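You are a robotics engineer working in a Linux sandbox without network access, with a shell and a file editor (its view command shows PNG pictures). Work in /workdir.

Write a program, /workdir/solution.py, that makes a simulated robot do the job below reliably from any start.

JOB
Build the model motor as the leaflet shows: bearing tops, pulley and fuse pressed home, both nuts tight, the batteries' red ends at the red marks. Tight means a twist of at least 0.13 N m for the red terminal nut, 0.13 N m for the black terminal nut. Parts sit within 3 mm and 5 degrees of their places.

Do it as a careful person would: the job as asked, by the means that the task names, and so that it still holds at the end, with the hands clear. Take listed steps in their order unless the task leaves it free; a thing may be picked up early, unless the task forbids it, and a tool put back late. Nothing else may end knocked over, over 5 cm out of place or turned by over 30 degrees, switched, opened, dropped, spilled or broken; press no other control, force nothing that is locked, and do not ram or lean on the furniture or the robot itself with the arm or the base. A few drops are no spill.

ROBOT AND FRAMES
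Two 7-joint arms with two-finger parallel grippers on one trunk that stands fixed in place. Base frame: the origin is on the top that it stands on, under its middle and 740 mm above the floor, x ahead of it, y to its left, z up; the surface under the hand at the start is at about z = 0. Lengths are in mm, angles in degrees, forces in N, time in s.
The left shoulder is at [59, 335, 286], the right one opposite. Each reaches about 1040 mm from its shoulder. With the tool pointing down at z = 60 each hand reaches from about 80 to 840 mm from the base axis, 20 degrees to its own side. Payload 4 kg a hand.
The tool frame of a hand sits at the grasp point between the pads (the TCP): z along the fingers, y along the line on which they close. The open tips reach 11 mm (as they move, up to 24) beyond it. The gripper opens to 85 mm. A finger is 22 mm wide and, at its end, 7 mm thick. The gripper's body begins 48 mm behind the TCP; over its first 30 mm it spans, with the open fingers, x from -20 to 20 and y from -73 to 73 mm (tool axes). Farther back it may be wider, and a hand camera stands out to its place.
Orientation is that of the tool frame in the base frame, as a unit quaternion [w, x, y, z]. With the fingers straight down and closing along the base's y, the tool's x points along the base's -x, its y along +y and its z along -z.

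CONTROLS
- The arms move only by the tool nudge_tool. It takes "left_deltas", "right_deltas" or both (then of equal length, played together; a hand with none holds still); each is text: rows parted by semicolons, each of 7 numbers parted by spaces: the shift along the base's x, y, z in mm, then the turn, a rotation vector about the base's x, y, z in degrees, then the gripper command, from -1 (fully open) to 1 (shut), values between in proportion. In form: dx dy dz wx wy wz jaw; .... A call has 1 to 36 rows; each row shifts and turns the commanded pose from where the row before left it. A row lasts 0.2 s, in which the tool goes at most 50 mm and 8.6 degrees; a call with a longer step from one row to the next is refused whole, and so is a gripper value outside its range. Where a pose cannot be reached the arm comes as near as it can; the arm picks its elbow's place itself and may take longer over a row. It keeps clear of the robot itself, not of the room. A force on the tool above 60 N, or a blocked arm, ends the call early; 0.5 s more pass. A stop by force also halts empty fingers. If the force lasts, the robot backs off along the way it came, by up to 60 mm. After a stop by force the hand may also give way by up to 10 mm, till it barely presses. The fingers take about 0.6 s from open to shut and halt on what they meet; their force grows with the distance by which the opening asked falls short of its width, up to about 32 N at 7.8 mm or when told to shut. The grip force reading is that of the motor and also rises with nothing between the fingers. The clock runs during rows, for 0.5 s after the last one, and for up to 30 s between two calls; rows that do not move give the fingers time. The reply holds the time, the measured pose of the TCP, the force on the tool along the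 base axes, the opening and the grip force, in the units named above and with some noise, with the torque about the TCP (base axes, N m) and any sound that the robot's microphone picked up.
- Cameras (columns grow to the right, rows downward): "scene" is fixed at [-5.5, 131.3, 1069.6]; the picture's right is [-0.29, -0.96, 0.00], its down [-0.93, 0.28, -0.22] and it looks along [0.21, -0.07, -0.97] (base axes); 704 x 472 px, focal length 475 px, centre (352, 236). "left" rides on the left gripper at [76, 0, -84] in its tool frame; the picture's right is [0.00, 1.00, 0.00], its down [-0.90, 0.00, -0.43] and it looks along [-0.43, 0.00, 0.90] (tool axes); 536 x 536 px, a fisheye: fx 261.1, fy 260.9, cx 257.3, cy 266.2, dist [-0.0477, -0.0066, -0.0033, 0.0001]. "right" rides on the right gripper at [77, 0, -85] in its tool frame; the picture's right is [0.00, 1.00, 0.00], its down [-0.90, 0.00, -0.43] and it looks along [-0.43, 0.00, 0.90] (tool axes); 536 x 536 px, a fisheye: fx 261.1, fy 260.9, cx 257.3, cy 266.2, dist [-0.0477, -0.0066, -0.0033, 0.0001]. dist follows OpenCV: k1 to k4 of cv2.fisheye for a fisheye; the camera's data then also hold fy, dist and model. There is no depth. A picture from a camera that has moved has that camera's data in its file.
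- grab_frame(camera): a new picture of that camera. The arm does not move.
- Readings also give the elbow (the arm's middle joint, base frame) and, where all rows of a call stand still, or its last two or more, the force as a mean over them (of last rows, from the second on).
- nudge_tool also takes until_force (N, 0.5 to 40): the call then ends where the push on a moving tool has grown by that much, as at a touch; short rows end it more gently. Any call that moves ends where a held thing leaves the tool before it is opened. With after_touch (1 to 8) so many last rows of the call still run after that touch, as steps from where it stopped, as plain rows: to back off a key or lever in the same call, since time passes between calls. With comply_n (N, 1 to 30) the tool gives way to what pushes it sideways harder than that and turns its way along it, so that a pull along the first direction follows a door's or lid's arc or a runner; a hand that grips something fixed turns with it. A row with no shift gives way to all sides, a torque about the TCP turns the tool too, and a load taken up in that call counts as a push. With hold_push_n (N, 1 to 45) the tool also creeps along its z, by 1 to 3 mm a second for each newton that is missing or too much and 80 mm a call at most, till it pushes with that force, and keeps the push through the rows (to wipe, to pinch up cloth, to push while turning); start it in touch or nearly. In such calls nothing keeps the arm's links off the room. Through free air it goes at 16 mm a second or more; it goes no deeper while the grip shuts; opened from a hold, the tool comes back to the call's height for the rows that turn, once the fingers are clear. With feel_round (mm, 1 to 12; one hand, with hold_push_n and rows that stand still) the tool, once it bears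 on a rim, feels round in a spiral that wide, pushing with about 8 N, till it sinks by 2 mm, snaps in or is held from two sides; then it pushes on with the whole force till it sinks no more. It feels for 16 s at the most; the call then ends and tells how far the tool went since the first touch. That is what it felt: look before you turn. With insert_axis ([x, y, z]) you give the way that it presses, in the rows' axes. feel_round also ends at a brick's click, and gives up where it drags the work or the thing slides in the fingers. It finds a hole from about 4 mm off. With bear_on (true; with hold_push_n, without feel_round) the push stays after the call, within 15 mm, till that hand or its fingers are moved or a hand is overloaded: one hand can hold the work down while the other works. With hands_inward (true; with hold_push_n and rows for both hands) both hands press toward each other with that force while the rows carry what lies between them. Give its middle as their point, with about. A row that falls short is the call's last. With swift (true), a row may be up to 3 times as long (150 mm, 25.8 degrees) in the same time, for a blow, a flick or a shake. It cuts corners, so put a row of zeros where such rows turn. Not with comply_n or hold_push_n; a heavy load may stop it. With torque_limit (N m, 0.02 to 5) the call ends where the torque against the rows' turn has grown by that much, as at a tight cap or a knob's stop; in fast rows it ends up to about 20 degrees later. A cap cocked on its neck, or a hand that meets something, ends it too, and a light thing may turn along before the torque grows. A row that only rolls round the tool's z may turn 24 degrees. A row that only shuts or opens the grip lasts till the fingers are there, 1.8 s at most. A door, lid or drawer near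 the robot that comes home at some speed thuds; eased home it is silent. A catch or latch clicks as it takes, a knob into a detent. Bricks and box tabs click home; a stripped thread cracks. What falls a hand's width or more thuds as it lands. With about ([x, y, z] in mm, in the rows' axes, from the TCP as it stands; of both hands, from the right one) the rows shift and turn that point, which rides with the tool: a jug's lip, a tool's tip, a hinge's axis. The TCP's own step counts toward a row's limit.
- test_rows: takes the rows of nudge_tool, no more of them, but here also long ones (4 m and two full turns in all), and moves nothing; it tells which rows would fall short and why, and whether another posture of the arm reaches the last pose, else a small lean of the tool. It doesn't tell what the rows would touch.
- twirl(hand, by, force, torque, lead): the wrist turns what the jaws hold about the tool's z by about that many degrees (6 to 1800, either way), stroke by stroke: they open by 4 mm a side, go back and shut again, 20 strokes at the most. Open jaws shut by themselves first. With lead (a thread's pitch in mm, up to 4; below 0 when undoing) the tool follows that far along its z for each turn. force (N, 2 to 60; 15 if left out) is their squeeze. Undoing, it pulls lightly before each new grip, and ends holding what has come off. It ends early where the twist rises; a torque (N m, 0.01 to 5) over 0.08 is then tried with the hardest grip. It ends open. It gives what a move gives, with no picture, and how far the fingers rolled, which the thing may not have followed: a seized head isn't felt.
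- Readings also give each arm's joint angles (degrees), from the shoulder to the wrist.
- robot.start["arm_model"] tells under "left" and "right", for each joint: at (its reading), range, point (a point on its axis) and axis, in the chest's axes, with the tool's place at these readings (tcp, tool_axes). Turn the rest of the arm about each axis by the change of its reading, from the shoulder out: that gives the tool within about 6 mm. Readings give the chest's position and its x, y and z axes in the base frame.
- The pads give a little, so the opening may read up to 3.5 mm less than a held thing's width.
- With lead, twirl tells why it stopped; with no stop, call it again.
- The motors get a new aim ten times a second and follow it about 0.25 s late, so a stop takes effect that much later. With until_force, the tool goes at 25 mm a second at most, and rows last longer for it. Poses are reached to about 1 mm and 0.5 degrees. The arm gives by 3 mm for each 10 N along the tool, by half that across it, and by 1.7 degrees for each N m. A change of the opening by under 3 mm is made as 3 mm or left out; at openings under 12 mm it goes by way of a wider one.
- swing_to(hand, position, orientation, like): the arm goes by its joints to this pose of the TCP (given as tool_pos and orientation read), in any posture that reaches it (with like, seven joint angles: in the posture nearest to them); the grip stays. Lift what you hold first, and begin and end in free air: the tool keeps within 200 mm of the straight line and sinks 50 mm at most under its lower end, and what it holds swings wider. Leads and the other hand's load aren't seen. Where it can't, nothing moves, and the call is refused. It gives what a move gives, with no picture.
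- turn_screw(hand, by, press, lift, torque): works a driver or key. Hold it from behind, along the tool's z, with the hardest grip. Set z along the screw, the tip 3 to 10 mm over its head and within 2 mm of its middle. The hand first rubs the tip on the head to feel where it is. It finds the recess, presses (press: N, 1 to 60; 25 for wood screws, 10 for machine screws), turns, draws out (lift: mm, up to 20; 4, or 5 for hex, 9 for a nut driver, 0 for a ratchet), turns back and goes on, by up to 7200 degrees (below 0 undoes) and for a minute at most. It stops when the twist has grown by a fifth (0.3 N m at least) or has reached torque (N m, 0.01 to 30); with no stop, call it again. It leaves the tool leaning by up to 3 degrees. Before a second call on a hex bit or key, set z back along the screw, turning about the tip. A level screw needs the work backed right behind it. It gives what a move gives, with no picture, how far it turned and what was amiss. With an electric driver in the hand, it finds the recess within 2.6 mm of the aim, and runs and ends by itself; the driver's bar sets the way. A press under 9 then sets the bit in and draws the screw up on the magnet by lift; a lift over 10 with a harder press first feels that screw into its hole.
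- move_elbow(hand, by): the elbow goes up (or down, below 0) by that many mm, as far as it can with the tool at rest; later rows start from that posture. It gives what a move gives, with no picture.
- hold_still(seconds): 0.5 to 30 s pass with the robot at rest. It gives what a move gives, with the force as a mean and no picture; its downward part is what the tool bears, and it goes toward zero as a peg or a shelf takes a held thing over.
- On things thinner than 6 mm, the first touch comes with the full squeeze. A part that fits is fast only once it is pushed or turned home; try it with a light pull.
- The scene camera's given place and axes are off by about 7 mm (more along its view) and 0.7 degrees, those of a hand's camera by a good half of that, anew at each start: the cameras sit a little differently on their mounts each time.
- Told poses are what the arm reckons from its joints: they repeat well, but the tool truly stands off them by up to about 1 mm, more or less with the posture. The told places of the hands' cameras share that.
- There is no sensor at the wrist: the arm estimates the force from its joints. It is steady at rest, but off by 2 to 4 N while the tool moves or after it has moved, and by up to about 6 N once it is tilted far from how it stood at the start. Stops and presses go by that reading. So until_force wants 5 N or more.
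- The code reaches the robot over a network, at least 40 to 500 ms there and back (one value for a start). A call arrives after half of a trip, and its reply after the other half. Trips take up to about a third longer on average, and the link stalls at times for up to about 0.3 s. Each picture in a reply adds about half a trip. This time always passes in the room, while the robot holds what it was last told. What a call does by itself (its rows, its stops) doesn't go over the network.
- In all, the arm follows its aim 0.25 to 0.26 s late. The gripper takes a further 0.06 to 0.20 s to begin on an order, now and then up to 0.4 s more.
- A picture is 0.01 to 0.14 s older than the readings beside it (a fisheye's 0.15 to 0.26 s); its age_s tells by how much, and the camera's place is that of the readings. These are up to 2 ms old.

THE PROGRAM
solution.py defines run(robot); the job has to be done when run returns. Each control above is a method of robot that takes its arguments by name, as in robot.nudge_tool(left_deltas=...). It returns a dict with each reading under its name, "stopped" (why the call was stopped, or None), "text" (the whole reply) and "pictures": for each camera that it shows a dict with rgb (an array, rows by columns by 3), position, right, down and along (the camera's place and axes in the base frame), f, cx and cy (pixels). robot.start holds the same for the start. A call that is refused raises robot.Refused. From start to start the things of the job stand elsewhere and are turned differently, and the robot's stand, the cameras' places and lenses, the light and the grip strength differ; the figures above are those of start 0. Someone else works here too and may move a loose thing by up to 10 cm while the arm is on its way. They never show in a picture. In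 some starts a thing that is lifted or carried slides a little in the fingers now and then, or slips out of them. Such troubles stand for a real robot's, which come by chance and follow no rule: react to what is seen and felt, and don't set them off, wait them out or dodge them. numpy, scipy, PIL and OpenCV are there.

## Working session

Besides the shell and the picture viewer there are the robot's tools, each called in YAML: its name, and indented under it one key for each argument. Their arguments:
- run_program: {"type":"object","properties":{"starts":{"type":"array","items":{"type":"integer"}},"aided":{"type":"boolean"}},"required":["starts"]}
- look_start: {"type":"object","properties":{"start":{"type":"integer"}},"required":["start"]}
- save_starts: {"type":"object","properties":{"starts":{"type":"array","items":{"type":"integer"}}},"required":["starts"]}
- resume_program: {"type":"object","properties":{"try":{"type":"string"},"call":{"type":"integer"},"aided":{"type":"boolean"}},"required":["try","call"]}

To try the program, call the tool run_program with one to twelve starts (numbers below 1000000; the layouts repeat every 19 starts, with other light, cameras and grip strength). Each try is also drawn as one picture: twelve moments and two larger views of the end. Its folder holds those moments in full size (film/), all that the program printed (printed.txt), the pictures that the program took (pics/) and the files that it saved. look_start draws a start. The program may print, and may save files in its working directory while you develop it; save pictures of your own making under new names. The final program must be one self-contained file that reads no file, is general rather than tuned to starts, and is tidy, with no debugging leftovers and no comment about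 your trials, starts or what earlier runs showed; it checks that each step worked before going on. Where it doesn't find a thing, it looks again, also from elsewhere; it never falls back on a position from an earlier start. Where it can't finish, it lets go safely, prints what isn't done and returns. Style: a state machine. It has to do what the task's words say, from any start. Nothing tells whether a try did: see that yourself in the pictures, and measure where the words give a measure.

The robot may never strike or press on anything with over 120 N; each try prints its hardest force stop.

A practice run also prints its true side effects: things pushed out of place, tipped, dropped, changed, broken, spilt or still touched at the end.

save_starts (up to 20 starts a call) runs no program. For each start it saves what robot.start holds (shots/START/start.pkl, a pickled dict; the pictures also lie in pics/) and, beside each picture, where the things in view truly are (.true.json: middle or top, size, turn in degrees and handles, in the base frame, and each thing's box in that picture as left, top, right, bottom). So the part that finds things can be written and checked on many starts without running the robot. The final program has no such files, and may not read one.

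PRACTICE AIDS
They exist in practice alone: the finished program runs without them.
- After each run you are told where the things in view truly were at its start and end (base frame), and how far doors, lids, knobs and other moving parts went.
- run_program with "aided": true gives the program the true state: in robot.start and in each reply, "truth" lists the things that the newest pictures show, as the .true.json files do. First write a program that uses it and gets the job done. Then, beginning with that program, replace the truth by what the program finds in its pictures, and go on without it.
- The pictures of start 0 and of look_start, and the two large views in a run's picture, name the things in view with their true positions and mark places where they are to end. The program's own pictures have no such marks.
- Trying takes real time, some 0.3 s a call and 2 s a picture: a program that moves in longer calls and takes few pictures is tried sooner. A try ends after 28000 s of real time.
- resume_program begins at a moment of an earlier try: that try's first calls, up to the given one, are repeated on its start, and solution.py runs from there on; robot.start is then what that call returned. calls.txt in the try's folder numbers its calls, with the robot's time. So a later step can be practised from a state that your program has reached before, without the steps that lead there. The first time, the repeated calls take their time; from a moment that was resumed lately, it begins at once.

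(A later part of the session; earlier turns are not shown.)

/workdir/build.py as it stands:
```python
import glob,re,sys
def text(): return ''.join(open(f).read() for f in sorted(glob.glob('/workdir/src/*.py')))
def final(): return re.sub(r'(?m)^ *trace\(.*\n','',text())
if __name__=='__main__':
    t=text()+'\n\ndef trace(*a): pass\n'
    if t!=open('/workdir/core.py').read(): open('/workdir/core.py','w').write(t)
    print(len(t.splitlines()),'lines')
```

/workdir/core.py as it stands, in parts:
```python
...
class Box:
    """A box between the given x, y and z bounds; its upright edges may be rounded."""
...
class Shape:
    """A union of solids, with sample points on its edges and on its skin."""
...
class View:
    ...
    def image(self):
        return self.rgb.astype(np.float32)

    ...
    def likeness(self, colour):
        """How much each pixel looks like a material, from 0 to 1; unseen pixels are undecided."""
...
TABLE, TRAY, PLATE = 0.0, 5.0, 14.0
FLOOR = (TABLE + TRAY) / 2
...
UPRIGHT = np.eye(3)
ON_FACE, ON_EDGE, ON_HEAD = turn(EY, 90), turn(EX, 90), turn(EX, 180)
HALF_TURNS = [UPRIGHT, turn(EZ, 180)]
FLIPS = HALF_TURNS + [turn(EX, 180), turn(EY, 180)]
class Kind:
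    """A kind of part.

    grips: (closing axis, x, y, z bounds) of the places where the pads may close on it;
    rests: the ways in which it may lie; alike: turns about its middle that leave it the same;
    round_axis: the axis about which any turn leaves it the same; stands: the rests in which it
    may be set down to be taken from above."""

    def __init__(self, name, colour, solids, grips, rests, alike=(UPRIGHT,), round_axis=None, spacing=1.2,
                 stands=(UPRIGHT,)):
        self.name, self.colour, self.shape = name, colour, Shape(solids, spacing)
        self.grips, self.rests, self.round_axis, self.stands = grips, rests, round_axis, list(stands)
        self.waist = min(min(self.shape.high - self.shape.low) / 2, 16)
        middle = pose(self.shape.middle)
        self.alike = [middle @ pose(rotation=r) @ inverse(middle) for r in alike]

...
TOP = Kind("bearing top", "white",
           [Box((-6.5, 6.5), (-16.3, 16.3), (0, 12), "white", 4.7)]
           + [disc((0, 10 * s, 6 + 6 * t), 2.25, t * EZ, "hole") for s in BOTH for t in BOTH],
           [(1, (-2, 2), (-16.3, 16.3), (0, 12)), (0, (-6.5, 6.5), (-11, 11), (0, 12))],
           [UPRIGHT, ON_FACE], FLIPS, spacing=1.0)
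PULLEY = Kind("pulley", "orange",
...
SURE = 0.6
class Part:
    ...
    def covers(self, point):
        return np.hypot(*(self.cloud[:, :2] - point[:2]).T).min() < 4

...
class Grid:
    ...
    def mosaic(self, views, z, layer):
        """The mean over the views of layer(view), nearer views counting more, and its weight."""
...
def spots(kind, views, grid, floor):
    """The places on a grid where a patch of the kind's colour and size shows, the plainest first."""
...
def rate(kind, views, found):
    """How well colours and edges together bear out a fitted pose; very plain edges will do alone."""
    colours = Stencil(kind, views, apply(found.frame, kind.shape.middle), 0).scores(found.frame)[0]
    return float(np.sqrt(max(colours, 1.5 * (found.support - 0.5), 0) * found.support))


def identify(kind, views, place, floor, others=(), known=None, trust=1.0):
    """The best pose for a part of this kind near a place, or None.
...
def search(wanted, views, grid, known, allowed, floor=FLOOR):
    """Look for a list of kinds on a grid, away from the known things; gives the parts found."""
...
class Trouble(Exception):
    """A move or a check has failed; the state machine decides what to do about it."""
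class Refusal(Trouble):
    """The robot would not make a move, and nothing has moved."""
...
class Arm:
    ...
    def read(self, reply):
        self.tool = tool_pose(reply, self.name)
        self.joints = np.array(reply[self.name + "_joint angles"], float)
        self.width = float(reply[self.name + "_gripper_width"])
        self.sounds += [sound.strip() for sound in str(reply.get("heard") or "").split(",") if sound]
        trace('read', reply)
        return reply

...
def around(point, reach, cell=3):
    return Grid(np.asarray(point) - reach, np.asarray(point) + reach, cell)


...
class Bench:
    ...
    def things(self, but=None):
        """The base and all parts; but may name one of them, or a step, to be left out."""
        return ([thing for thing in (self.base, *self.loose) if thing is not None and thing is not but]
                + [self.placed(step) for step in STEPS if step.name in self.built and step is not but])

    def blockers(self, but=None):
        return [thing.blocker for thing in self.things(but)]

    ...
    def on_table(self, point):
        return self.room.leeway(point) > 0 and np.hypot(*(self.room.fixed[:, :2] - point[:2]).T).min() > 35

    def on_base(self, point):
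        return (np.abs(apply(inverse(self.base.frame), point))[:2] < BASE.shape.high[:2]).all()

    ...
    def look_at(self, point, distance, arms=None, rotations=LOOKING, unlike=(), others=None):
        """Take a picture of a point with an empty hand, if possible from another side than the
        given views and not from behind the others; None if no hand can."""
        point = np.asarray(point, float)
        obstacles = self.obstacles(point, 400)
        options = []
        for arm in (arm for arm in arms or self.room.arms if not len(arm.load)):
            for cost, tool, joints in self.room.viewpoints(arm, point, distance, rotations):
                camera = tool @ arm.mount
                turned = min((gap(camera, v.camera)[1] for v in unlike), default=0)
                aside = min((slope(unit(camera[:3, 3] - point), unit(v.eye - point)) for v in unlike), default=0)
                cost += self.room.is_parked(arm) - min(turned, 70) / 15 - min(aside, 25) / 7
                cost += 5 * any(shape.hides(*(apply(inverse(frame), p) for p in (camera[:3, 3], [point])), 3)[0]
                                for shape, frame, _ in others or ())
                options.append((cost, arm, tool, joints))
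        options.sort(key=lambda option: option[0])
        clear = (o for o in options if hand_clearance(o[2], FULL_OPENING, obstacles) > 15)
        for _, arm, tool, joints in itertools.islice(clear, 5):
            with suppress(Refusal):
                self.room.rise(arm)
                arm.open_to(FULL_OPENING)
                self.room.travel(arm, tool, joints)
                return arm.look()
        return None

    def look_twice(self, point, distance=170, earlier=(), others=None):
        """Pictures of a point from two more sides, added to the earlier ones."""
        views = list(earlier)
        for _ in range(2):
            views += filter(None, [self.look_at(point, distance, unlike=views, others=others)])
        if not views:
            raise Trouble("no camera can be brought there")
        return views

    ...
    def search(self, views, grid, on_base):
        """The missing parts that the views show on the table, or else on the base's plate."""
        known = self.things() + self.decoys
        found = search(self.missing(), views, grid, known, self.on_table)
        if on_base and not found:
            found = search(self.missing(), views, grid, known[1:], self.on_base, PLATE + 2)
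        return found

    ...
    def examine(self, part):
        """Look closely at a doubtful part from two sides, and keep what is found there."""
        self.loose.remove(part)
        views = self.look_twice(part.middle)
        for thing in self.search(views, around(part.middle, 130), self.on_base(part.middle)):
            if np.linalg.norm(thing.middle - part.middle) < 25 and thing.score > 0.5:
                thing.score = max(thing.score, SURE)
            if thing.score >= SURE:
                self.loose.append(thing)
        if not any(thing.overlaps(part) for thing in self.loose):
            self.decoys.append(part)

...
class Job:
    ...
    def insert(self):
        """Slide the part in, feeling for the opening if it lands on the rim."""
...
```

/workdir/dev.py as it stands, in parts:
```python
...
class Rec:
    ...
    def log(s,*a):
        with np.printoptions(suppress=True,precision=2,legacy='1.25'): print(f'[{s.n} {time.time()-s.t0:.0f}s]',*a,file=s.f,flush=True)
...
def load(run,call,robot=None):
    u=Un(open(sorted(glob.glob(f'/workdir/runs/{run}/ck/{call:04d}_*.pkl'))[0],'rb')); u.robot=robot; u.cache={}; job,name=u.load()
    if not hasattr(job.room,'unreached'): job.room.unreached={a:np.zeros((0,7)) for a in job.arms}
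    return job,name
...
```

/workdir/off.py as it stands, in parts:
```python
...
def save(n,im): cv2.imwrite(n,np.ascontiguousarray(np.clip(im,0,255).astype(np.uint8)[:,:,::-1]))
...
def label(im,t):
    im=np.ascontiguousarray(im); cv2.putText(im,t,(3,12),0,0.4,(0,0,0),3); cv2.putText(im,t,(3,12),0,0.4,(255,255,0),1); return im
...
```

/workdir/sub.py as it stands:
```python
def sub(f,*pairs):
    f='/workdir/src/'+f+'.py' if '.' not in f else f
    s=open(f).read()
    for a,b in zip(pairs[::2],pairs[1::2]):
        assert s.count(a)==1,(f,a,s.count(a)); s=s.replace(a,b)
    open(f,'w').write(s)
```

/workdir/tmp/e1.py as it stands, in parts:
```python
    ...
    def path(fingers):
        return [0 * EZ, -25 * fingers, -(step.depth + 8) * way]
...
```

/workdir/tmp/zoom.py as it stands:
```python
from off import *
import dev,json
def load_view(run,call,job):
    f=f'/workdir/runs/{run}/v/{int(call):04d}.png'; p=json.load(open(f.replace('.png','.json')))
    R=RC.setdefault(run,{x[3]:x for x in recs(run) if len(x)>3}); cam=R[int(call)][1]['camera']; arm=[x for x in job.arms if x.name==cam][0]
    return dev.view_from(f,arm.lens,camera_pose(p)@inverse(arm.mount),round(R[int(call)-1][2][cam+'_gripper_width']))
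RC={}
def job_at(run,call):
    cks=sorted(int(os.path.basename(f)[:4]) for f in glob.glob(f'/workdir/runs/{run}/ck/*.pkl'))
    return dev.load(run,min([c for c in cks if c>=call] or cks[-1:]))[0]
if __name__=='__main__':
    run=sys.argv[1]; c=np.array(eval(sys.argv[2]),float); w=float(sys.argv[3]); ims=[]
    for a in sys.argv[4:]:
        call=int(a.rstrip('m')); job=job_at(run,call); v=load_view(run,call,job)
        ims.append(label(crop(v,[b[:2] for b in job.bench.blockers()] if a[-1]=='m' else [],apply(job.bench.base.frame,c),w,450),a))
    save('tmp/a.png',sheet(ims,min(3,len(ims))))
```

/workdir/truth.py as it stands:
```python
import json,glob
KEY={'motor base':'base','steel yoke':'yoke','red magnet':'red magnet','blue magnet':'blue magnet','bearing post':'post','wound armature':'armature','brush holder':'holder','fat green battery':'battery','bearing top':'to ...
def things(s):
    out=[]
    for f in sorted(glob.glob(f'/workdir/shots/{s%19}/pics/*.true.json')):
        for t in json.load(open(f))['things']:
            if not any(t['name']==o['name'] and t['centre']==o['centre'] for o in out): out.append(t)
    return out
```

```bash
cd /workdir && ls runs/025_start57/v | grep png | tr '\n' ' '; cat tmp/zw.py; ./py tmp/zw.py 110 025_start57:439:226,-242,5 025_start57:447:226,-242,5 025_start57:452:226,-242,5 025_start57:533:226,-242,5
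```

```text
0004.png 0007.png 0010.png 0013.png 0016.png 0021.png 0025.png 0030.png 0036.png 0041.png 0046.png 0052.png 0057.png 0062.png 0067.png 0072.png 0077.png 0082.png 0087.png 0092.png 0097.png 0102.png 0107.png 0112.png 0120.png 0125.png 0130.png 0135.png 0141.png 0147.png 0153.png 0158.png 0161.png 0171.png 0176.png 0181.png 0187.png 0192.png 0198.png 0203.png 0206.png 0215.png 0218.png 0224.png 0230.png 0235.png 0241.png 0246.png 0249.png 0254.png 0262.png 0265.png 0268.png 0271.png 0275.png 0281.png 0287.png 0293.png 0298.png 0302.png 0306.png 0314.png 0317.png 0322.png 0328.png 0334.png 0339.png 0342.png 0351.png 0354.png 0359.png 0366.png 0372.png 0377.png 0380.png 0390.png 0393.png 0397.png 0403.png 0409.png 0414.png 0417.png 0421.png 0424.png 0432.png 0435.png 0439.png 0447.png 0452.png 0464.png 0469.png 0474.png 0480.png 0490.png 0495.png 0500.png 0507.png 0515.png 0520.png 0533.png 0539.png 0544.png 0550.png 0555.png 0560.png 0565.png 0570.png 0575.png 0580.png 0585.png 0590.png 0595.png 0600.png 0607.png 0614.png 0621.png 0627.png 0633.png 0638.png 0641.png 0645.png 0648.png 0656.png 0659.png 0663.png 0670.png 0676.png 0682.png 0685.png 0696.png 0699.png 0703.png 0713.png 0716.png 0720.png 0726.png 0732.png 0737.png 0740.png 0744.png 0754.png 0758.png 0763.png 0768.png 0773.png 0780.png 0786.png 0791.png 0801.png 0807.png 0813.png 0818.png 0821.png 0825.png 0834.png 0838.png 0844.png 0849.png 0854.png 0862.png 0868.png 0873.png 0883.png 0888.png 0893.png 0900.png 0906.png 0913.png 0924.png 0930.png 0936.png 0941.png 0944.png 0953.png 0956.png 0960.png 0972.png 0975.png 0982.png 0988.png 0993.png 0999.png 1005.png 1017.png 1023.png 1029.png 1034.png 1037.png 1046.png 1049.png 1053.png 1065.png 1068.png 1072.png 1077.png 1083.png 1089.png 1097.png 1103.png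 1106.png 1110.png 1113.png 1122.png 1127.png 1134.png 1140.png 1145.png 1151.png 1156.png 1159.png 1169.png 1174.png 1179.png 1186.png 1192.png 1197.png 1200.png 1210.png 1215.png 1219.png 1222.png 1225.png 1228.png # zoom at world points: run:call:x,y,z ... first arg width
from off import *
sys.path.insert(0,'/workdir/tmp')
from zoom import load_view,job_at
w=float(sys.argv[1]); ims=[]
for a in sys.argv[2:]:
    run,call,c=a.split(':'); m=call[-1]=='m'; call=int(call.rstrip('m')); job=job_at(run,call); v=load_view(run,call,job)
    ims.append(label(crop(v,[b[:2] for b in job.bench.blockers()] if m else [],np.array(eval(c),float),w,360),a[4:]))
save('tmp/a.png',sheet(ims,min(4,len(ims))))
```

```bash
cd /workdir && ./py tmp/zw.py 110 025_start57:107:226,-242,5 025_start57:112:226,-242,5 025_start57:439:226,-242,5 025_start57:447:226,-242,5 025_start57:13:372,-219,10 025_start57:16:372,-219,10 025_start57:97:372,-219,10 025_start57:102:372,-219,10; ./lg 025_start57 544 625 'first|stop' | cut -c1-230
```

```text
544 refind (0.4, ([ 227.9, -244.1, 8.4]), ([ 7.5, 87. ]), 1.0)
544 TROUBLE the part is not where it was
544 == recover front bearing top
545 == take_stock front bearing top
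545 stock [] ['bearing top']
560 stock [('bearing top', 0.38, ([418., 116., 10.]))] []
570 stock [('bearing top', 0.38, ([ 89., -390., 9.]))] []
570 TROUBLE no camera can be brought there
570 == recover front bearing top
571 == take_stock front bearing top
571 stock [] ['bearing top']
585 stock [('bearing top', 0.48, ([340., 52., 18.]))] []
595 stock [] ['bearing top']
614 stock [] []
614 == choose front bearing top
614 == sight front bearing top
621 refind (0.87, ([359.1, 274.8, 11.2]), ([0.9, 2.8]), 4.9)
621 steady [(0.92, 4.7), (0.86, 5.0)]
621 T part err [ 0.3 -0. 0. ] tilt 0 0
621 == prepare front bearing top
621 plan left 1.23 13.0 27 [7, 7] [ 0. 3.1 29.7] 
621 == approach front bearing top
```

View /workdir/tmp/a.png

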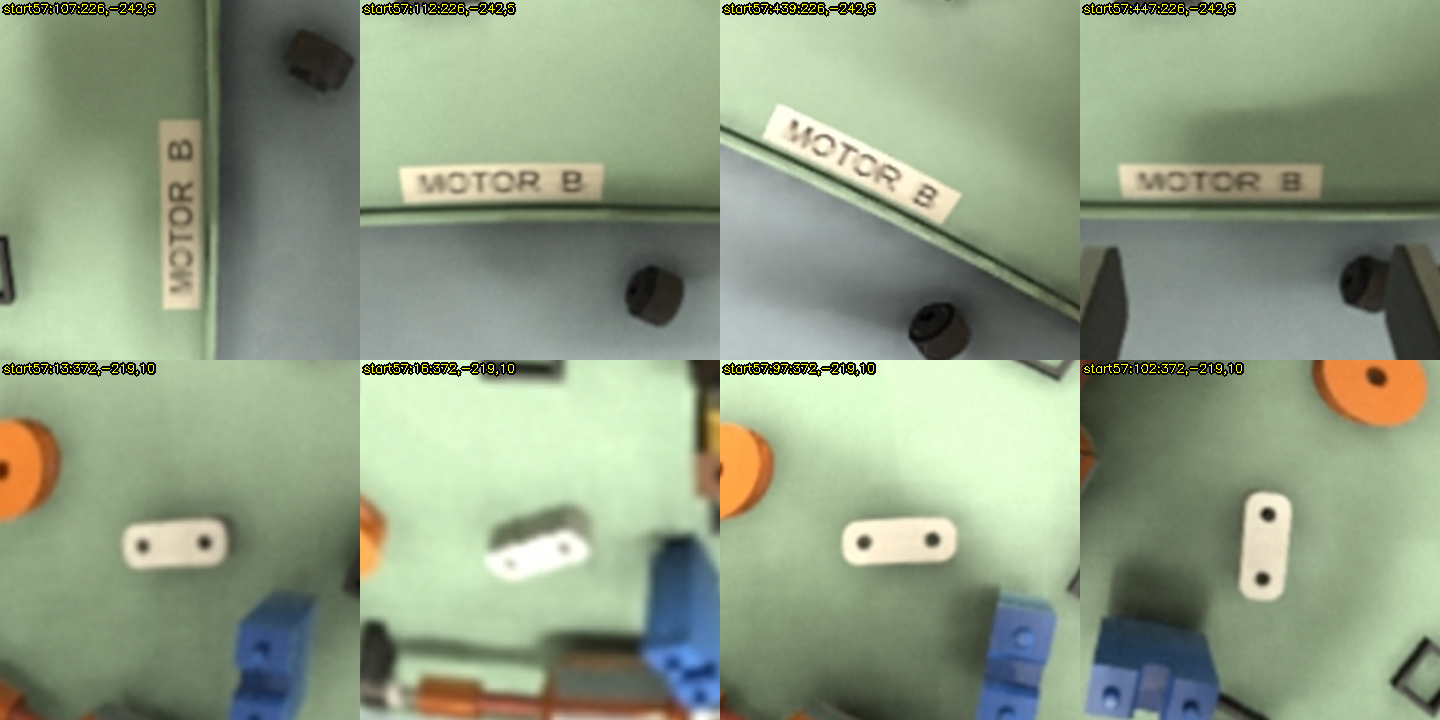

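```bash
cd /workdir && cat > tmp/sc.py <<'EOF'
import re,glob,collections,numpy as np
S=collections.defaultdict(list)
for f in sorted(glob.glob('runs/02[1-5]_*/log.txt')):
    L=open(f).read().split('\n'); step=None
    for i,l in enumerate(L):
        m=re.search(r'== (\w+) (.*)',l)
        if m: step=m[2]; st=m[1]
        m=re.search(r'refind \(([\d.]+)',l)
        if m:
            err=None
            for k in L[i+1:i+3]:
                e=re.search(r'T part err \[(.*)\]',k)
                if e: err=np.linalg.norm([float(x) for x in e[1].split()])
            S[step.split()[-1]].append((float(m[1]),err,f[5:16],l.split()[0],st))
for k,v in S.items():
    good=sorted(s for s,e,*_ in v if e is not None and e<5); bad=sorted(s for s,e,*_ in v if e is not None and e>=5)
    print(k,len(good),good[:12],'med',good and good[len(good)//2],'BAD',bad, 'none',sorted(s for s,e,*_ in v if e is None)[:10])
EOF
python tmp/sc.py; ./py tmp/zw.py 90 025_start57:{4,7,10,25,30,36,41,46}:359,275,10
```

```text
yoke 55 [0.52, 0.53, 0.53, 0.53, 0.54, 0.56, 0.56, 0.57, 0.58, 0.58, 0.59, 0.59] med 0.63 BAD [0.59] none [0.39]
magnet 110 [0.67, 0.73, 0.73, 0.74, 0.74, 0.75, 0.76, 0.77, 0.77, 0.77, 0.78, 0.78] med 0.82 BAD [0.75, 0.78, 0.81, 0.82, 0.82, 0.82, 0.83, 0.83, 0.84, 0.84, 0.84, 0.84, 0.84, 0.85, 0.85, 0.85, 0.86, 0.86, 0.89, 0.9] none []
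post 128 [0.55, 0.56, 0.59, 0.59, 0.59, 0.6, 0.62, 0.62, 0.62, 0.62, 0.62, 0.63] med 0.73 BAD [0.59, 0.66] none []
armature 46 [0.61, 0.61, 0.62, 0.62, 0.63, 0.63, 0.64, 0.64, 0.64, 0.64, 0.64, 0.64] med 0.66 BAD [] none []
top 105 [0.45, 0.45, 0.46, 0.49, 0.49, 0.52, 0.57, 0.6, 0.61, 0.66, 0.66, 0.67] med 0.83 BAD [0.43, 0.43, 0.44, 0.44, 0.45, 0.45, 0.47, 0.48, 0.48, 0.51, 0.55, 0.55, 0.62, 0.62, 0.7] none [0.0, 0.0, 0.0, 0.0, 0.0, 0.0, 0.0, 0.28, 0.33, 0.34]
pulley 67 [0.64, 0.65, 0.68, 0.7, 0.71, 0.71, 0.71, 0.73, 0.73, 0.73, 0.73, 0.74] med 0.78 BAD [0.44] none [0.0]
holder 105 [0.51, 0.57, 0.57, 0.58, 0.6, 0.6, 0.61, 0.61, 0.61, 0.62, 0.63, 0.63] med 0.69 BAD [0.66] none []
nut 202 [0.44, 0.51, 0.52, 0.58, 0.6, 0.6, 0.63, 0.65, 0.65, 0.65, 0.65, 0.67] med 0.84 BAD [] none []
fuse 0 [] med [] BAD [] none [0.0, 0.0, 0.13, 0.39, 0.48, 0.53, 0.53, 0.55, 0.57, 0.57]
battery 68 [0.57, 0.58, 0.6, 0.64, 0.65, 0.65, 0.68, 0.69, 0.69, 0.69, 0.69, 0.7] med 0.75 BAD [0.67, 0.69, 0.71, 0.75, 0.76, 0.76, 0.77, 0.77, 0.77, 0.79] none []
```

View /workdir/tmp/a.png

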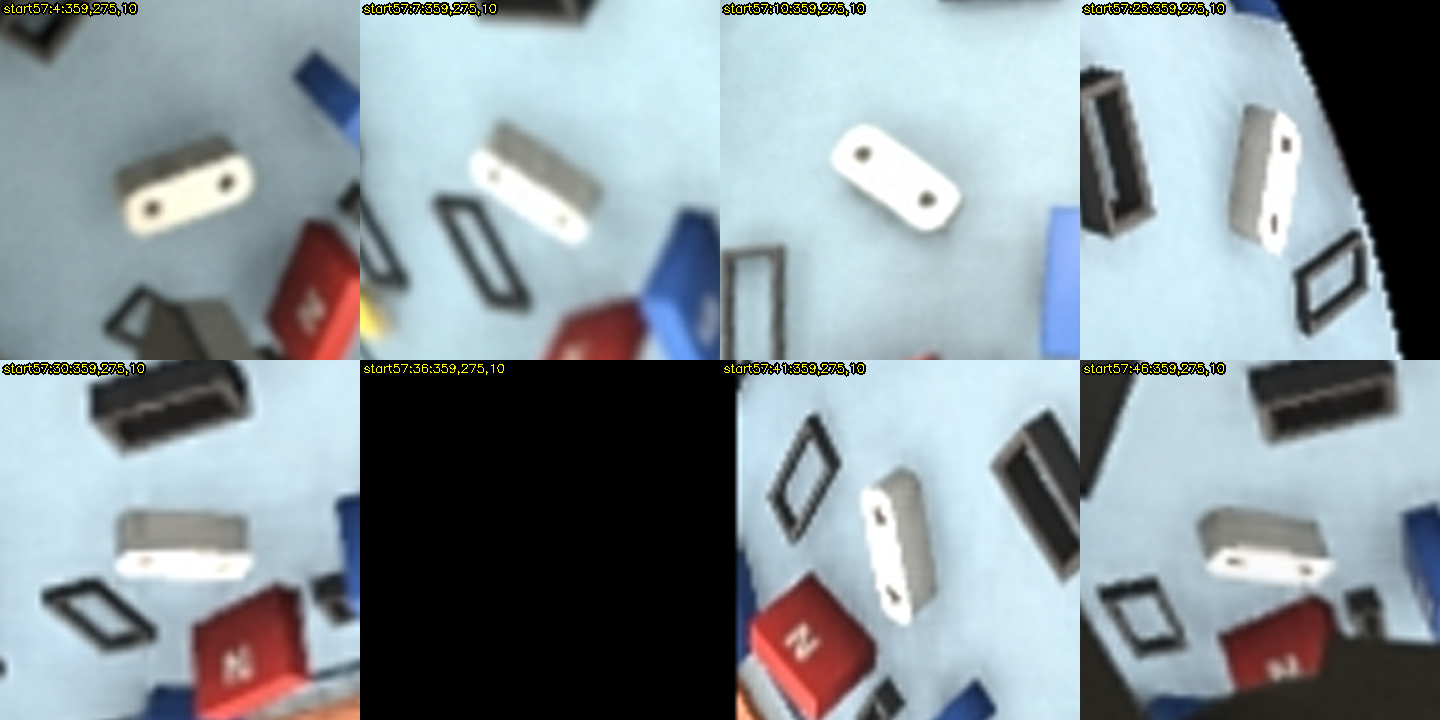

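```bash
cd /workdir && cat > tmp/x.py <<'EOF'
from off import *
import dev
job,name=dev.load('025_start57',72); b=job.bench; V=b.views; print(len(V))
known=[t for t in b.things() if t.kind is not TOP]
P=[p for p in spots(TOP,V,b.ground,FLOOR) if b.on_table(p) and not any(t.covers(p) for t in known)]
print(len(P))
for p in P[:26]:
    f=identify(TOP,V,p,FLOOR,[t.blocker for t in known]); print(np.round(p),f and (round(f.score,2),np.round(f.middle)))
print([ (i,p) for i,p in enumerate(P) if np.hypot(*(p[:2]-(359,275)))<20])
f=identify(TOP,V,np.array([359,275,8.]),FLOOR); print(f.score,f.middle)
like,_=b.ground.mosaic(V,FLOOR+6,lambda v:v.likeness('white')); rgb=np.dstack([b.ground.mosaic(V,FLOOR+6,lambda v:v.image[...,k].copy())[0] for k in range(3)])
im=np.vstack([np.dstack([like*255]*3)[::-1,::-1],rgb[::-1,::-1]]); save('tmp/a.png',cv2.resize(im,None,fx=2.4,fy=2.4))
EOF
./py tmp/x.py
```

```text
16
100
[ 225. -211.    9.] (np.float64(0.55), array([ 226., -216.,    8.]))
[ 372. -217.    9.] (np.float64(0.7), array([ 371., -219.,   12.]))
[ 132. -520.    9.] (np.float64(0.33), array([ 129., -509.,    9.]))
[ 456. -292.    9.] (np.float64(0.29), array([ 459., -294.,    6.]))
[ 69. 575.   9.] (np.float64(0.2), array([ 68., 581.,   9.]))
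[219. 308.   9.] (np.float64(0.32), array([213., 294.,  10.]))
[216. 284.   9.] (np.float64(0.31), array([215., 294.,   9.]))
[-30.  41.   9.] (np.float64(0.27), array([-37.,  38.,   6.]))
[ 330. -430.    9.] None
[ 477. -196.    9.] (np.float64(0.35), array([ 479., -198.,   10.]))
[216. 269.   9.] (np.float64(0.28), array([215., 281.,   6.]))
[ 213. -478.    9.] None
[ 234. -571.    9.] None
[ 642. -616.    9.] None
[24. 26.  9.] (np.float64(0.19), array([30., 22., 15.]))
[213. 509.   9.] None
[540. 542.   9.] None
[216. 473.   9.] None
[ 588. -559.    9.] None
[ 216. -562.    9.] None
[528. 467.   9.] None
[ 417. -547.    9.] None
[ 456. -172.    9.] (np.float64(0.24), array([ 458., -190.,   16.]))
[ -9. 428.   9.] (np.float64(0.06), array([  4., 411.,   8.]))
[366. 278.   9.] (np.float64(0.74), array([359., 275.,  12.]))
[ 279. -580.    9.] None
[(24, array([366.  , 278.  ,   8.54]))]
0.7424361429683793 [358.98851766 274.75843107  11.5110737 ]
```

View /workdir/tmp/a.png

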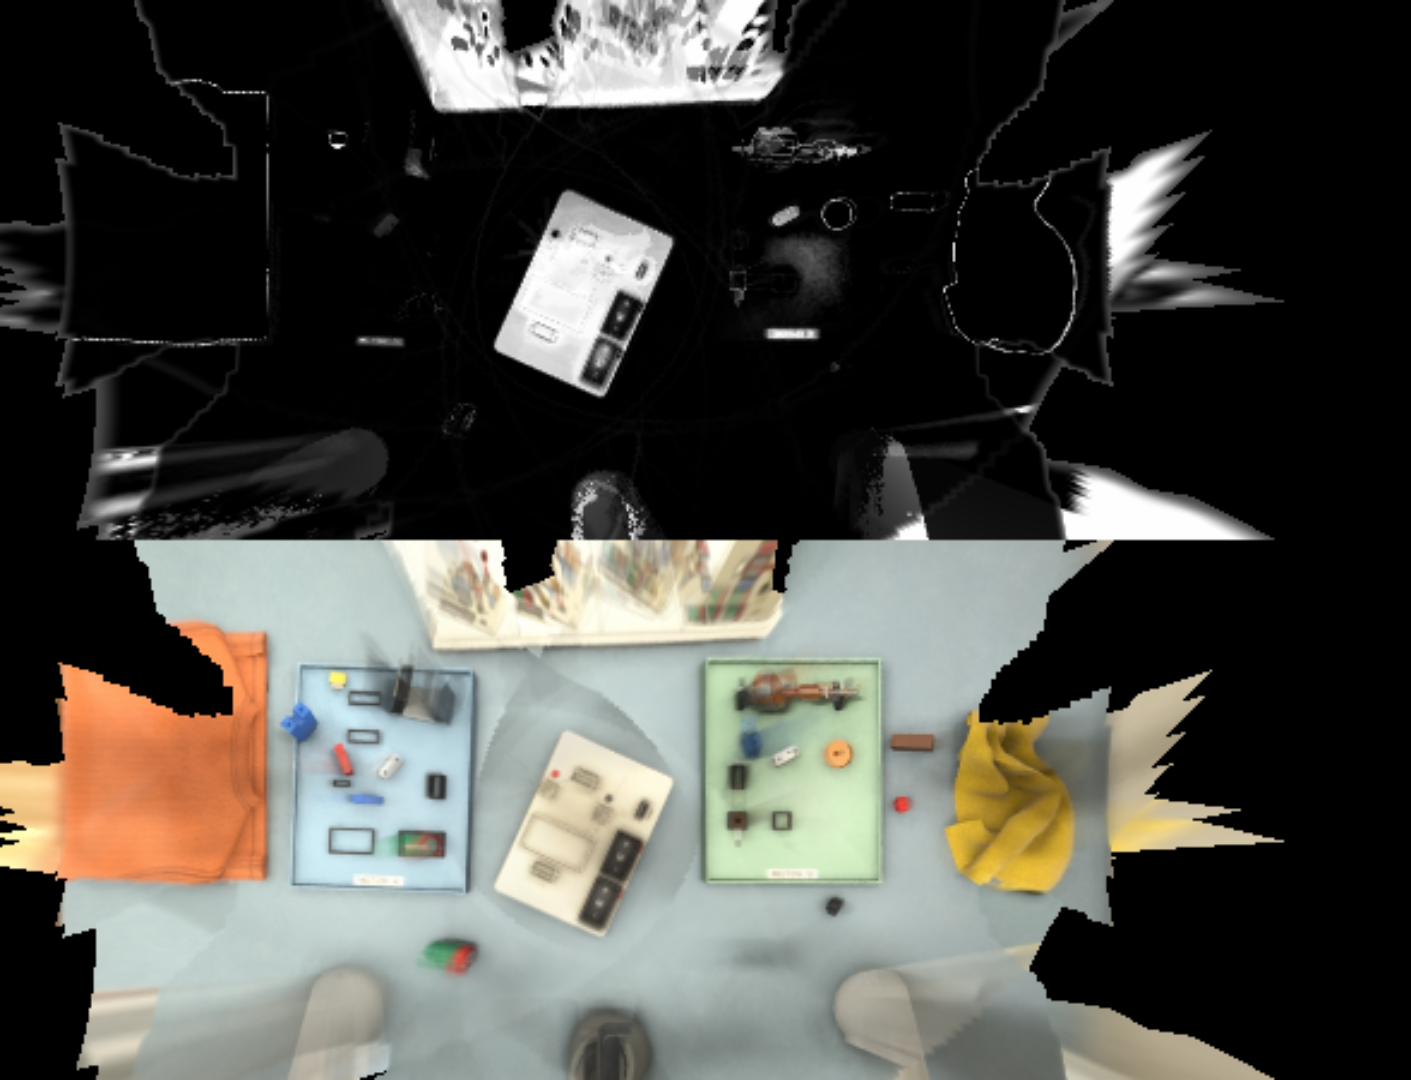

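```bash
cd /workdir && cat > tmp/e10.py <<'EOF'
import sys; sys.path.insert(0,'/workdir')
from sub import sub
sub('d_view','''        """Hue, saturation and relative brightness of each pixel."""''','''        """Hue, saturation and relative brightness of each pixel; burnt-out pixels count as bright and grey."""''',
'''        return np.array([(hue + 60) % 360 - 60, saturation, value / usual], np.float16)''',
'''        burnt = np.clip((self.image.min(2) - 225) / 20, 0, 1)
        brightness = np.maximum(value / usual, 1.4 * burnt)
        return np.array([(hue + 60) % 360 - 60, saturation * (1 - burnt), brightness], np.float16)''')
sub('f_search','''        for rank, place in enumerate(itertools.islice(places, 20)):
            if rank >= 3 + 2 * count and sum(p.kind is kind and p.score >= SURE for p in found) >= count:
                break
            found += filter(None, [identify(kind, views, place, floor, blockers)])
''','''        finds = filter(None, (identify(kind, views, place, floor, blockers) for place in places))
        for rank, part in enumerate(itertools.islice(finds, 20), 1):
            found.append(part)
            if rank >= 3 + 2 * count and sum(p.kind is kind and p.score >= SURE for p in found) >= count:
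                break
''')
sub('e_kit','''
# From the commutator's''','''
# The trays' paper labels, which could be taken for bearing tops.
LABEL = Kind("label", "white", [Box((-6, 6), (-30, 30), (0, 0.3), "white")], [], [UPRIGHT], HALF_TURNS)

# From the commutator's''')
EOF
python tmp/e10.py; cat > tmp/x.py <<'EOF'
from off import *
import dev
for d in sorted(glob.glob('runs/02[1235]_*')):
    run=d[5:]; ck=[l for l in open(d+'/log.txt') if '== take_stock' in l]
    if not ck: continue
    call=int(ck[0].split()[0][1:]); job,name=dev.load(run,call); b=job.bench; V=b.views
    known=[t for t in b.things() if t.kind is not TOP]; t=time.time()
    L=search([LABEL]*3,V,b.ground,known,b.on_table,TRAY); t1=time.time()-t
    T=search([TOP]*3,V,b.ground,known,b.on_table)
    print(run,round(t1,1),[(round(float(p.score),2),np.round(p.middle).astype(int).tolist()) for p in L],'\n      tops',[(round(float(p.score),2),np.round(p.middle).astype(int).tolist()) for p in T],flush=True)
EOF
timeout 570 ./py tmp/x.py
```

```text
021_start19 4.5 [(0.77, [-21, 611, 6]), (0.49, [548, 582, 5]), (0.49, [547, 577, 6])] 
      tops [(0.84, [372, -219, 13]), (0.8, [360, 275, 10]), (0.51, [228, -242, 6])]
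021_start20 4.1 [(0.66, [520, 197, 8]), (0.5, [549, 569, 5]), (0.5, [548, 569, 6])] 
      tops [(0.75, [339, 264, 11]), (0.73, [394, -169, 12]), (0.6, [228, -216, 10])]
021_start21 4.2 [(0.66, [141, -516, 5]), (0.66, [144, -527, 6]), (0.41, [137, -495, 5])] 
      tops [(0.76, [301, 353, 12]), (0.73, [281, -189, 11]), (0.62, [172, -164, 10])]
021_start22 3.8 [(0.51, [631, 389, 6]), (0.5, [596, 389, 6]), (0.39, [133, 391, 8])] 
      tops [(0.77, [374, -539, 12]), (0.66, [314, -65, 12]), (0.52, [226, -520, 14])]
021_start25 4.6 [(0.49, [492, 525, 6]), (0.49, [491, 522, 7])] 
      tops [(0.79, [298, -261, 12]), (0.75, [277, 234, 11]), (0.53, [174, 226, 10])]
021_start33 4.6 [(0.56, [76, 597, 5]), (0.54, [497, 508, 4]), (0.49, [492, 538, 7])] 
      tops [(0.73, [262, 208, 9]), (0.73, [297, -263, 13]), (0.52, [79, 576, 9])]
022_start20 4.2 [(0.5, [550, 572, 5]), (0.5, [549, 568, 6]), (0.49, [549, 573, 5])] 
      tops [(0.78, [339, 264, 11]), (0.73, [394, -169, 12]), (0.6, [228, -216, 9])]
022_start21 5.0 [(0.64, [141, -516, 5]), (0.6, [196, 488, 2]), (0.58, [148, -555, 6])] 
      tops [(0.77, [301, 353, 12]), (0.72, [281, -189, 11]), (0.6, [172, -165, 10])]
022_start22 4.6 [(0.52, [627, 389, 7]), (0.5, [579, 389, 8]), (0.41, [-33, 401, 5])] 
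      tops [(0.79, [374, -539, 12]), (0.67, [314, -65, 12]), (0.57, [-43, 404, 9])]
022_start25 4.6 [(0.52, [493, 537, 5]), (0.5, [494, 517, 6]), (0.5, [493, 567, 4])] 
      tops [(0.79, [298, -262, 11]), (0.79, [277, 234, 11]), (0.53, [175, 227, 10])]
022_start34 4.8 [(0.72, [-13, -594, 6]), (0.59, [175, 311, 5]), (0.52, [494, 559, 7])] 
      tops [(0.73, [273, 260, 12]), (0.71, [296, -231, 10]), (0.49, [461, -80, 10])]
022_start35 4.0 [(0.75, [430, -685, 4]), (0.7, [232, 595, 8]), (0.4, [541, 467, 12])] 
      tops [(0.77, [337, -340, 10]), (0.67, [359, 158, 9]), (0.41, [227, -341, 3])]
022_start36 6.5 [(0.79, [179, 226, 10]), (0.59, [174, -295, 2]), (0.5, [82, 592, 5])] 
      tops [(0.86, [334, -272, 11]), (0.69, [254, 175, 11]), (0.48, [475, -217, 6])]
022_start37 3.9 [(0.57, [67, 591, 5]), (0.47, [547, 583, 6]), (0.47, [226, 308, 7])] 
      tops [(0.74, [347, 272, 12]), (0.68, [346, -212, 13]), (0.47, [227, -241, 7])]
023_start39 3.3 [(0.35, [228, -575, 6])] 
      tops [(0.8, [339, 263, 10]), (0.68, [394, -169, 12]), (0.5, [227, 276, 4])]
023_start40 4.7 [(0.46, [139, -548, 5]), (0.44, [203, -537, 6]), (0.42, [323, 474, 6])] 
      tops [(0.8, [281, -190, 12]), (0.62, [301, 353, 12]), (0.54, [176, 347, 11])]
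023_start42 5.2 [(0.7, [630, 197, 8]), (0.66, [597, 642, 5]), (0.45, [303, -244, 16])] 
      tops [(0.79, [299, -247, 11]), (0.74, [300, 250, 11]), (0.54, [487, -202, 8])]
023_start43 3.1 [(0.54, [226, 263, 5]), (0.5, [532, 501, -1]), (0.49, [558, 545, 7])] 
      tops [(0.77, [355, -201, 13]), (0.56, [558, 635, 9]), (0.53, [224, 281, 12])]
023_start45 3.8 [(0.7, [225, 176, 6]), (0.53, [465, -670, 6]), (0.51, [469, -684, 3])] 
      tops [(0.8, [397, -267, 12]), (0.77, [327, 147, 10]), (0.52, [227, 203, 5])]
023_start46 2.9 [(0.47, [620, 563, 2]), (0.46, [290, 563, 1]), (0.44, [543, 439, 7])] 
      tops [(0.79, [368, 162, 11]), (0.77, [381, -337, 11]), (0.36, [478, -498, 9])]
023_start47 4.4 [(0.69, [225, 290, 5]), (0.5, [549, 566, 5]), (0.46, [547, 590, 5])] 
      tops [(0.72, [350, -229, 11]), (0.69, [382, 283, 11]), (0.46, [228, -215, 13])]
023_start48 4.0 [(0.46, [548, 619, 3]), (0.46, [548, 590, 4]), (0.45, [547, 609, 4])] 
      tops [(0.81, [347, -212, 11]), (0.73, [360, 305, 12]), (0.53, [227, -242, 5])]
025_start57 3.5 [(0.39, [525, 459, 6])] 
      tops [(0.8, [371, -219, 12]), (0.77, [359, 275, 12]), (0.62, [226, -244, 7])]
025_start61 5.0 [(0.47, [496, 540, 4]), (0.45, [80, 570, 5])] 
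      tops [(0.76, [299, 251, 12]), (0.74, [299, -247, 10]), (0.5, [172, -268, 7])]
025_start74 4.5 [(0.5, [491, 515, 9]), (0.48, [490, 527, 9]), (0.4, [493, 610, 9])] 
      tops [(0.86, [333, -272, 10]), (0.77, [254, 175, 10]), (0.5, [178, 254, 8])]
```

```bash
cd /workdir && python - <<'EOF'
import sys; sys.path.insert(0,'/workdir')
from sub import sub
sub('e_kit','''
# The trays' paper labels, which could be taken for bearing tops.
LABEL = Kind("label", "white", [Box((-6, 6), (-30, 30), (0, 0.3), "white")], [], [UPRIGHT], HALF_TURNS)
''','')
EOF
cat tmp/pr.py; cat > tmp/x.py <<'EOF'
from off import *
import dev,re
for f in sorted(glob.glob('runs/02[1235]_*/log.txt')):
    run=f.split('/')[1]; L=open(f).read().split('\n'); step=''
    for i,l in enumerate(L):
        m=re.search(r'== (\w+) (.*)',l)
        if m: step=m[2]
        m=re.search(r'refind \(([\d.]+)',l)
        if m and 'top' in step and 0.38<float(m[1])<0.72:
            err=[re.search(r'T part err (\[.*\])',k) for k in L[i+1:i+3]]; err=[e[1] for e in err if e]
            call=int(l.split()[0][1:])
            try: job,name=dev.load(run,call)
            except IndexError: continue
            if name not in('prepare','pick'): continue
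            p=job.part; fd=identify(TOP,job.sights,p.middle,FLOOR,job.bench.blockers(p),p.frame,p.trust)
            print(run,call,len(job.sights),m[1],'->',round(fd.score,2),err,np.round(p.middle))
EOF
./py tmp/x.py
```

```text
from off import *
import dev
core.trace=lambda *a: print('  ',*a) if a[0]!='part' else None
for a in sys.argv[1:]:
    run,call=a.split(':'); job,name=dev.load(run,int(call)); print(a,name,job.step.name); t0=time.time(); job.part.trust=1; job.regrasps.clear()
    try: job.refind(); print('   up',np.round(job.part.frame[:3,2],2)); job.prepare()
    except Trouble as e: print(e)
    print('   time',round(time.time()-t0,1))
021_start19 322 2 0.61 -> 0.87 ['[ 0.5  1.3 -0. ]'] [ 373. -218.   11.]
021_start19 386 2 0.57 -> 0.71 ['[-0.6  1.4  0. ]'] [438. 224.  11.]
021_start20 335 2 0.66 -> 0.8 ['[ 0.6 -0.3  0.1]'] [340. 263.  11.]
021_start25 404 1 0.49 -> 1.0 ['[-0.6 -0.   0. ]'] [392.  57.   6.]
021_start25 431 1 0.49 -> 0.9 ['[-0.2 -0.3  0. ]'] [393.  57.   6.]
021_start25 458 1 0.45 -> 0.87 ['[-0.3 -0.   0. ]'] [393.  57.   6.]
021_start25 485 1 0.45 -> 0.87 ['[-0.4  0.1  0. ]'] [393.  57.   6.]
021_start25 592 1 0.46 -> 0.88 ['[-0.4  0.   0. ]'] [393.  57.   6.]
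021_start33 343 2 0.66 -> 0.85 ['[-0.2 -0.3  0.2]'] [261. 209.  11.]
021_start33 385 2 0.71 -> 0.87 ['[ 0.2 -1.8  0.2]'] [ 297. -264.   11.]
021_start33 418 1 0.52 -> 0.63 ['[-0.5 -0.6 -0.5]'] [ 323. -227.   12.]
021_start33 425 2 0.6 -> 0.63 ['[-0.1  0.  -0.4]'] [ 323. -226.   12.]
021_start33 464 2 0.69 -> 0.8 ['[ 0.4 -1.3 -0.1]'] [449. -81.   6.]
022_start21 407 2 0.7 -> 0.7 ['[-1.1  0.6  0. ]'] [300. 354.  11.]
023_start48 417 1 0.62 -> 0.62 ['[-144.5 -318.1  -56.5]'] [ 224. -216.   11.]
023_start48 423 2 0.51 -> 0.5 ['[-143.5 -316.6  -61.5]'] [ 224. -215.    7.]
023_start48 428 3 0.45 -> 0.44 ['[-143.6 -315.6  -61.5]'] [ 224. -214.    7.]
023_start48 441 1 0.55 -> 0.55 ['[-140. -317.  -57.]'] [ 228. -215.   11.]
025_start57 439 1 0.55 -> 0.54 ['[  -3.9 -321.4  -57.7]'] [ 227. -240.   10.]
025_start57 447 2 0.48 -> 0.55 ['[  -1.8 -321.4  -50.6]'] [ 229. -240.   17.]
025_start57 452 3 0.44 -> 0.44 ['[  -1.8 -321.7  -50.5]'] [ 229. -241.   17.]
025_start57 474 3 0.47 -> 0.46 ['[  -7.6 -324.8  -59.7]'] [ 223. -244.    8.]
025_start57 480 4 0.43 -> 0.48 ['[  -8.  -321.8  -61.4]'] [ 223. -241.    7.]
025_start57 500 3 0.43 -> 0.42 ['[  -8.3 -325.6  -59.9]'] [ 223. -245.    8.]
025_start57 507 1 0.62 -> 0.61 ['[  -7.  -325.7  -61.5]'] [ 224. -245.    7.]
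025_start57 515 2 0.48 -> 0.44 ['[  -6.6 -322.4  -62. ]'] [ 224. -241.    6.]
025_start57 520 3 0.44 -> 0.44 ['[  -6.3 -324.4  -62. ]'] [ 225. -243.    6.]
025_start57 533 1 0.7 -> 0.69 ['[  -2.5 -327.1  -61.5]'] [ 228. -246.    6.]
025_start57 539 2 0.45 -> 0.5 ['[  -2.2 -322.5  -56.5]'] [ 229. -241.   11.]
025_start61 344 1 0.7 -> 0.7 ['[ 0.  -0.2  0. ]'] [300. 251.  11.]
025_start61 350 2 0.67 -> 0.67 ['[-0.1 -0.1  0. ]'] [300. 251.  11.]
```

```bash
cd /workdir && python - <<'EOF'
import sys; sys.path.insert(0,'/workdir')
from sub import sub
sub('e_kit','''    may be set down to be taken from above."""''','''    may be set down to be taken from above; rigour: over 1 for a kind that is easily confused with
    other things, as a bearing top is with a paper label."""''',
'''                 stands=(UPRIGHT,)):
''','''                 stands=(UPRIGHT,), rigour=1.0):
''','''self.name, self.colour, self.shape = name, colour, Shape(solids, spacing)''','''self.name, self.colour, self.shape, self.rigour = name, colour, Shape(solids, spacing), rigour''',
'''[UPRIGHT, ON_FACE], FLIPS, spacing=1.0)''','''[UPRIGHT, ON_FACE], FLIPS, spacing=1.0, rigour=1.35)''')
sub('f_search','''float(np.sqrt(max(colours, 1.5 * (found.support - 0.5), 0) * found.support))''','''float(max(colours, 1.5 * (found.support - 0.5), 0) * found.support) ** (kind.rigour / 2)''')
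sub('i_bench','''raise Trouble("no camera can be brought there")''','''raise Refusal("no camera can be brought there")''',
'''        views = self.look_twice(part.middle)
        for thing in self.search(views, around(part.middle, 130), self.on_base(part.middle)):
            if np.linalg.norm(thing.middle - part.middle) < 25 and thing.score > 0.5:
                thing.score = max(thing.score, SURE)
            if thing.score >= SURE:
                self.loose.append(thing)
''','''        with suppress(Refusal):
            views = self.look_twice(part.middle)
            for thing in self.search(views, around(part.middle, 130), self.on_base(part.middle)):
                if np.linalg.norm(thing.middle - part.middle) < 25 and thing.score > 0.5:
                    thing.score = max(thing.score, SURE)
                if thing.score >= SURE:
                    self.loose.append(thing)
''')
EOF
python build.py; ./tr 025_start61 9 | cut -c1-170; ./sl 025_start61 'black nut' 'first|stop |steady|T ' | cut -c1-150 | head -70
```

```text
2514 lines
193 == verify blue magnet
201 check blue magnet [(0.76, 0.3), (0.68, 2.5), (0.67, 3.3)] [ 0.1 0.3 -0. ]
205 refind (0.68, ([297.8, 170.9, 32. ]), ([3.3, 3.2]), 5.0)
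205 T part err [ 0.8 0.9 -0.1] tilt 0 4
205 plan right 0.52 32.0 46 [4, 0] [-0. 0. 47.3] 
211 refind (0.62, ([297. , 171. , 33.2]), ([2.1, 2. ]), 6.5)
211 T part err [ 0.2 -0.1 -0.6] tilt 0 0
215 closed 32.0 32.0 [ 0.2 -0.7 1.3]
217 grasp 0.25 [-0.4 -0.28 -0. ]
219 TROUBLE the fingers did not close on the part
--
765 refind (0.82, ([383.4, 54.7, 6.9]), ([1.5, 1.4]), -0.5)
765 T part err [-0.4 -0.3 0.2] tilt 0 0
765 plan left 1.08 18.6 33 [0, 0] [ 0. 0. 28.4] 
771 refind (0.86, ([383.6, 54.8, 7.7]), ([0.5, 0.9]), 0.4)
771 T part err [-0.4 -0.2 0.3] tilt 0 0
775 closed 18.4 18.6 [ 1.2 -0.3 0.3]
777 grasp 0.87 [ 0.04 -0. -0. ]
777 T inhand [ 0.2 -0.5 0.4] tilt 0 0
780 HEARD thud
780 TROUBLE the left arm was stopped (left hand): the held thing left the tool; the commanded pose is now the measured one
--
848 plan left 4.48 18.6 33 [60, 30] [13.6 0. 27.5] STAGE
855 refind (0.79, ([394.1, -74.8, 9.3]), ([0., 0.]), 0.0)
855 T part err [-0.9 0.3 0.4] tilt 90 90
859 closed 19.2 18.6 [-0.8 0.5 1.4]
861 grasp 0.85 [ 0.39 -0.03 0.01]
861 T inhand [-0.1 0.4 0.2] tilt 90 90
862 == set_down black nut
864 REFUSED swing_to it found no way there; nothing moved
865 HEARD thud
865 TROUBLE the left arm was stopped (left hand): the held thing left the tool; the commanded pose is now the measured one
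651 check red nut [(0.72, 0.3), (0.72, 0.3), (0.72, 0.3)] [ 0. -0.3 -0. ]
661 refind (0.77, ([ 138.6, -333. , 8.2]), ([ 2.7, 10.5]), -1.1)
661 plan left 4.4 18.6 33 [31, 30] [-20. 0. 12.1] STAGE
667 refind (0.74, ([ 139.8, -332.9, 9.6]), ([0.3, 0.2]), 0.3)
667 == pick black nut
671 closed 18.8 18.6 [ 0.2 0.2 -0.7]
673 grasp 0.75 [ 0.19 -0.01 -0. ]
674 == set_down black nut
679 hold 0.71 0.36 0.26 0.13 0.29 0.28 0.23 0.1
681 set 0.13
699 refind (0.74, ([394.1, -80.6, 9.6]), ([ 18.9, 179.1]), 0.2)
699 plan left 1.24 18.6 33 [0, 0] [-17.6 0. 8.8] STAGE
705 refind (0.85, ([394.1, -80.6, 9.6]), ([0.3, 0.7]), 0.2)
705 == pick black nut
709 closed 19.2 18.6 [-0.5 -0.2 -1. ]
711 grasp 0.6 [-0.93 -0. -0.01]
712 == set_down black nut
716 hold 0.74 0.55 0.15 0.09 0.07 0.11 0.10 0.0
718 set -0.70
736 refind (0.86, ([ 101.4, -160.1, 9.6]), ([0.7, 0.9]), 0.2)
736 plan left 4.47 18.6 33 [60, 30] [13.6 0. 27.5] STAGE
743 refind (0.86, ([ 101.4, -160.1, 9.6]), ([0.1, 0.8]), 0.2)
743 == pick black nut
747 closed 19.2 18.6 [-0. 0.6 0.2]
749 grasp 0.86 [-0.69 0. -0. ]
750 == set_down black nut
755 hold 0.94 0.09 0.18 0.10 0.09 0.00 0.05 -0.0
757 set -0.53
765 refind (0.82, ([383.4, 54.7, 6.9]), ([1.5, 1.4]), -0.5)
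765 plan left 1.08 18.6 33 [0, 0] [ 0. 0. 28.4] 
771 refind (0.86, ([383.6, 54.8, 7.7]), ([0.5, 0.9]), 0.4)
771 == pick black nut
775 closed 18.4 18.6 [ 1.2 -0.3 0.3]
777 grasp 0.87 [ 0.04 -0. -0. ]
780 HEARD thud
780 TROUBLE the left arm was stopped (left hand): the held thing left the tool; the commanded pose is now the measured one
811 refind (0.68, ([307.4, 101.7, 9.5]), ([1.2, 3. ]), 0.2)
811 plan left 3.8 18.6 33 [21, 15] [-23. 0. 8.8] STAGE
817 refind (0.69, ([307.4, 101.7, 9.5]), ([0.1, 0.5]), 0.2)
817 == pick black nut
821 closed 18.4 18.6 [-0.3 0.2 -0.3]
823 grasp 0.8 [-0.59 -0.06 -0. ]
824 == set_down black nut
828 hold 0.77 0.77 0.17 0.18 0.17 0.11 0.02 0.0
830 set 0.41
848 refind (0.79, ([394.1, -74.8, 9.3]), ([2.4, 1.2]), 0.0)
848 plan left 4.48 18.6 33 [60, 30] [13.6 0. 27.5] STAGE
855 refind (0.79, ([394.1, -74.8, 9.3]), ([0., 0.]), 0.0)
855 == pick black nut
859 closed 19.2 18.6 [-0.8 0.5 1.4]
861 grasp 0.85 [ 0.39 -0.03 0.01]
862 == set_down black nut
864 REFUSED swing_to it found no way there; nothing moved
865 HEARD thud
865 TROUBLE the left arm was stopped (left hand): the held thing left the tool; the commanded pose is now the measured one
895 refind (0.71, ([427.1, -29.8, 9.1]), ([0.8, 2.4]), -0.2)
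895 plan left 5.04 18.6 33 [60, 30] [13.6 0. 27.5] STAGE
902 refind (0.71, ([427.1, -29.8, 9.1]), ([0.2, 0.7]), -0.2)
902 == pick black nut
906 closed 19.2 18.6 [-1.4 -0. 0.6]
908 grasp 0.86 [-0.29 -0.04 0. ]
909 == set_down black nut
913 hold 0.93 0.09 0.19 0.09 0.08 0.03 0.08 -0.0
915 set 0.08
923 refind (0.81, ([384.6, 56.7, 6.9]), ([0.4, 0. ]), -0.3)
923 plan left 1.08 18.6 33 [0, 0] [ 0. 0. 28.4] 
929 refind (0.87, ([384.5, 56.6, 6.8]), ([0.4, 0.4]), -0.4)
929 == pick black nut
933 closed 18.4 18.6 [0.8 0.3 0.2]
935 grasp 0.88 [-0.61 -0.02 -0.01]
```

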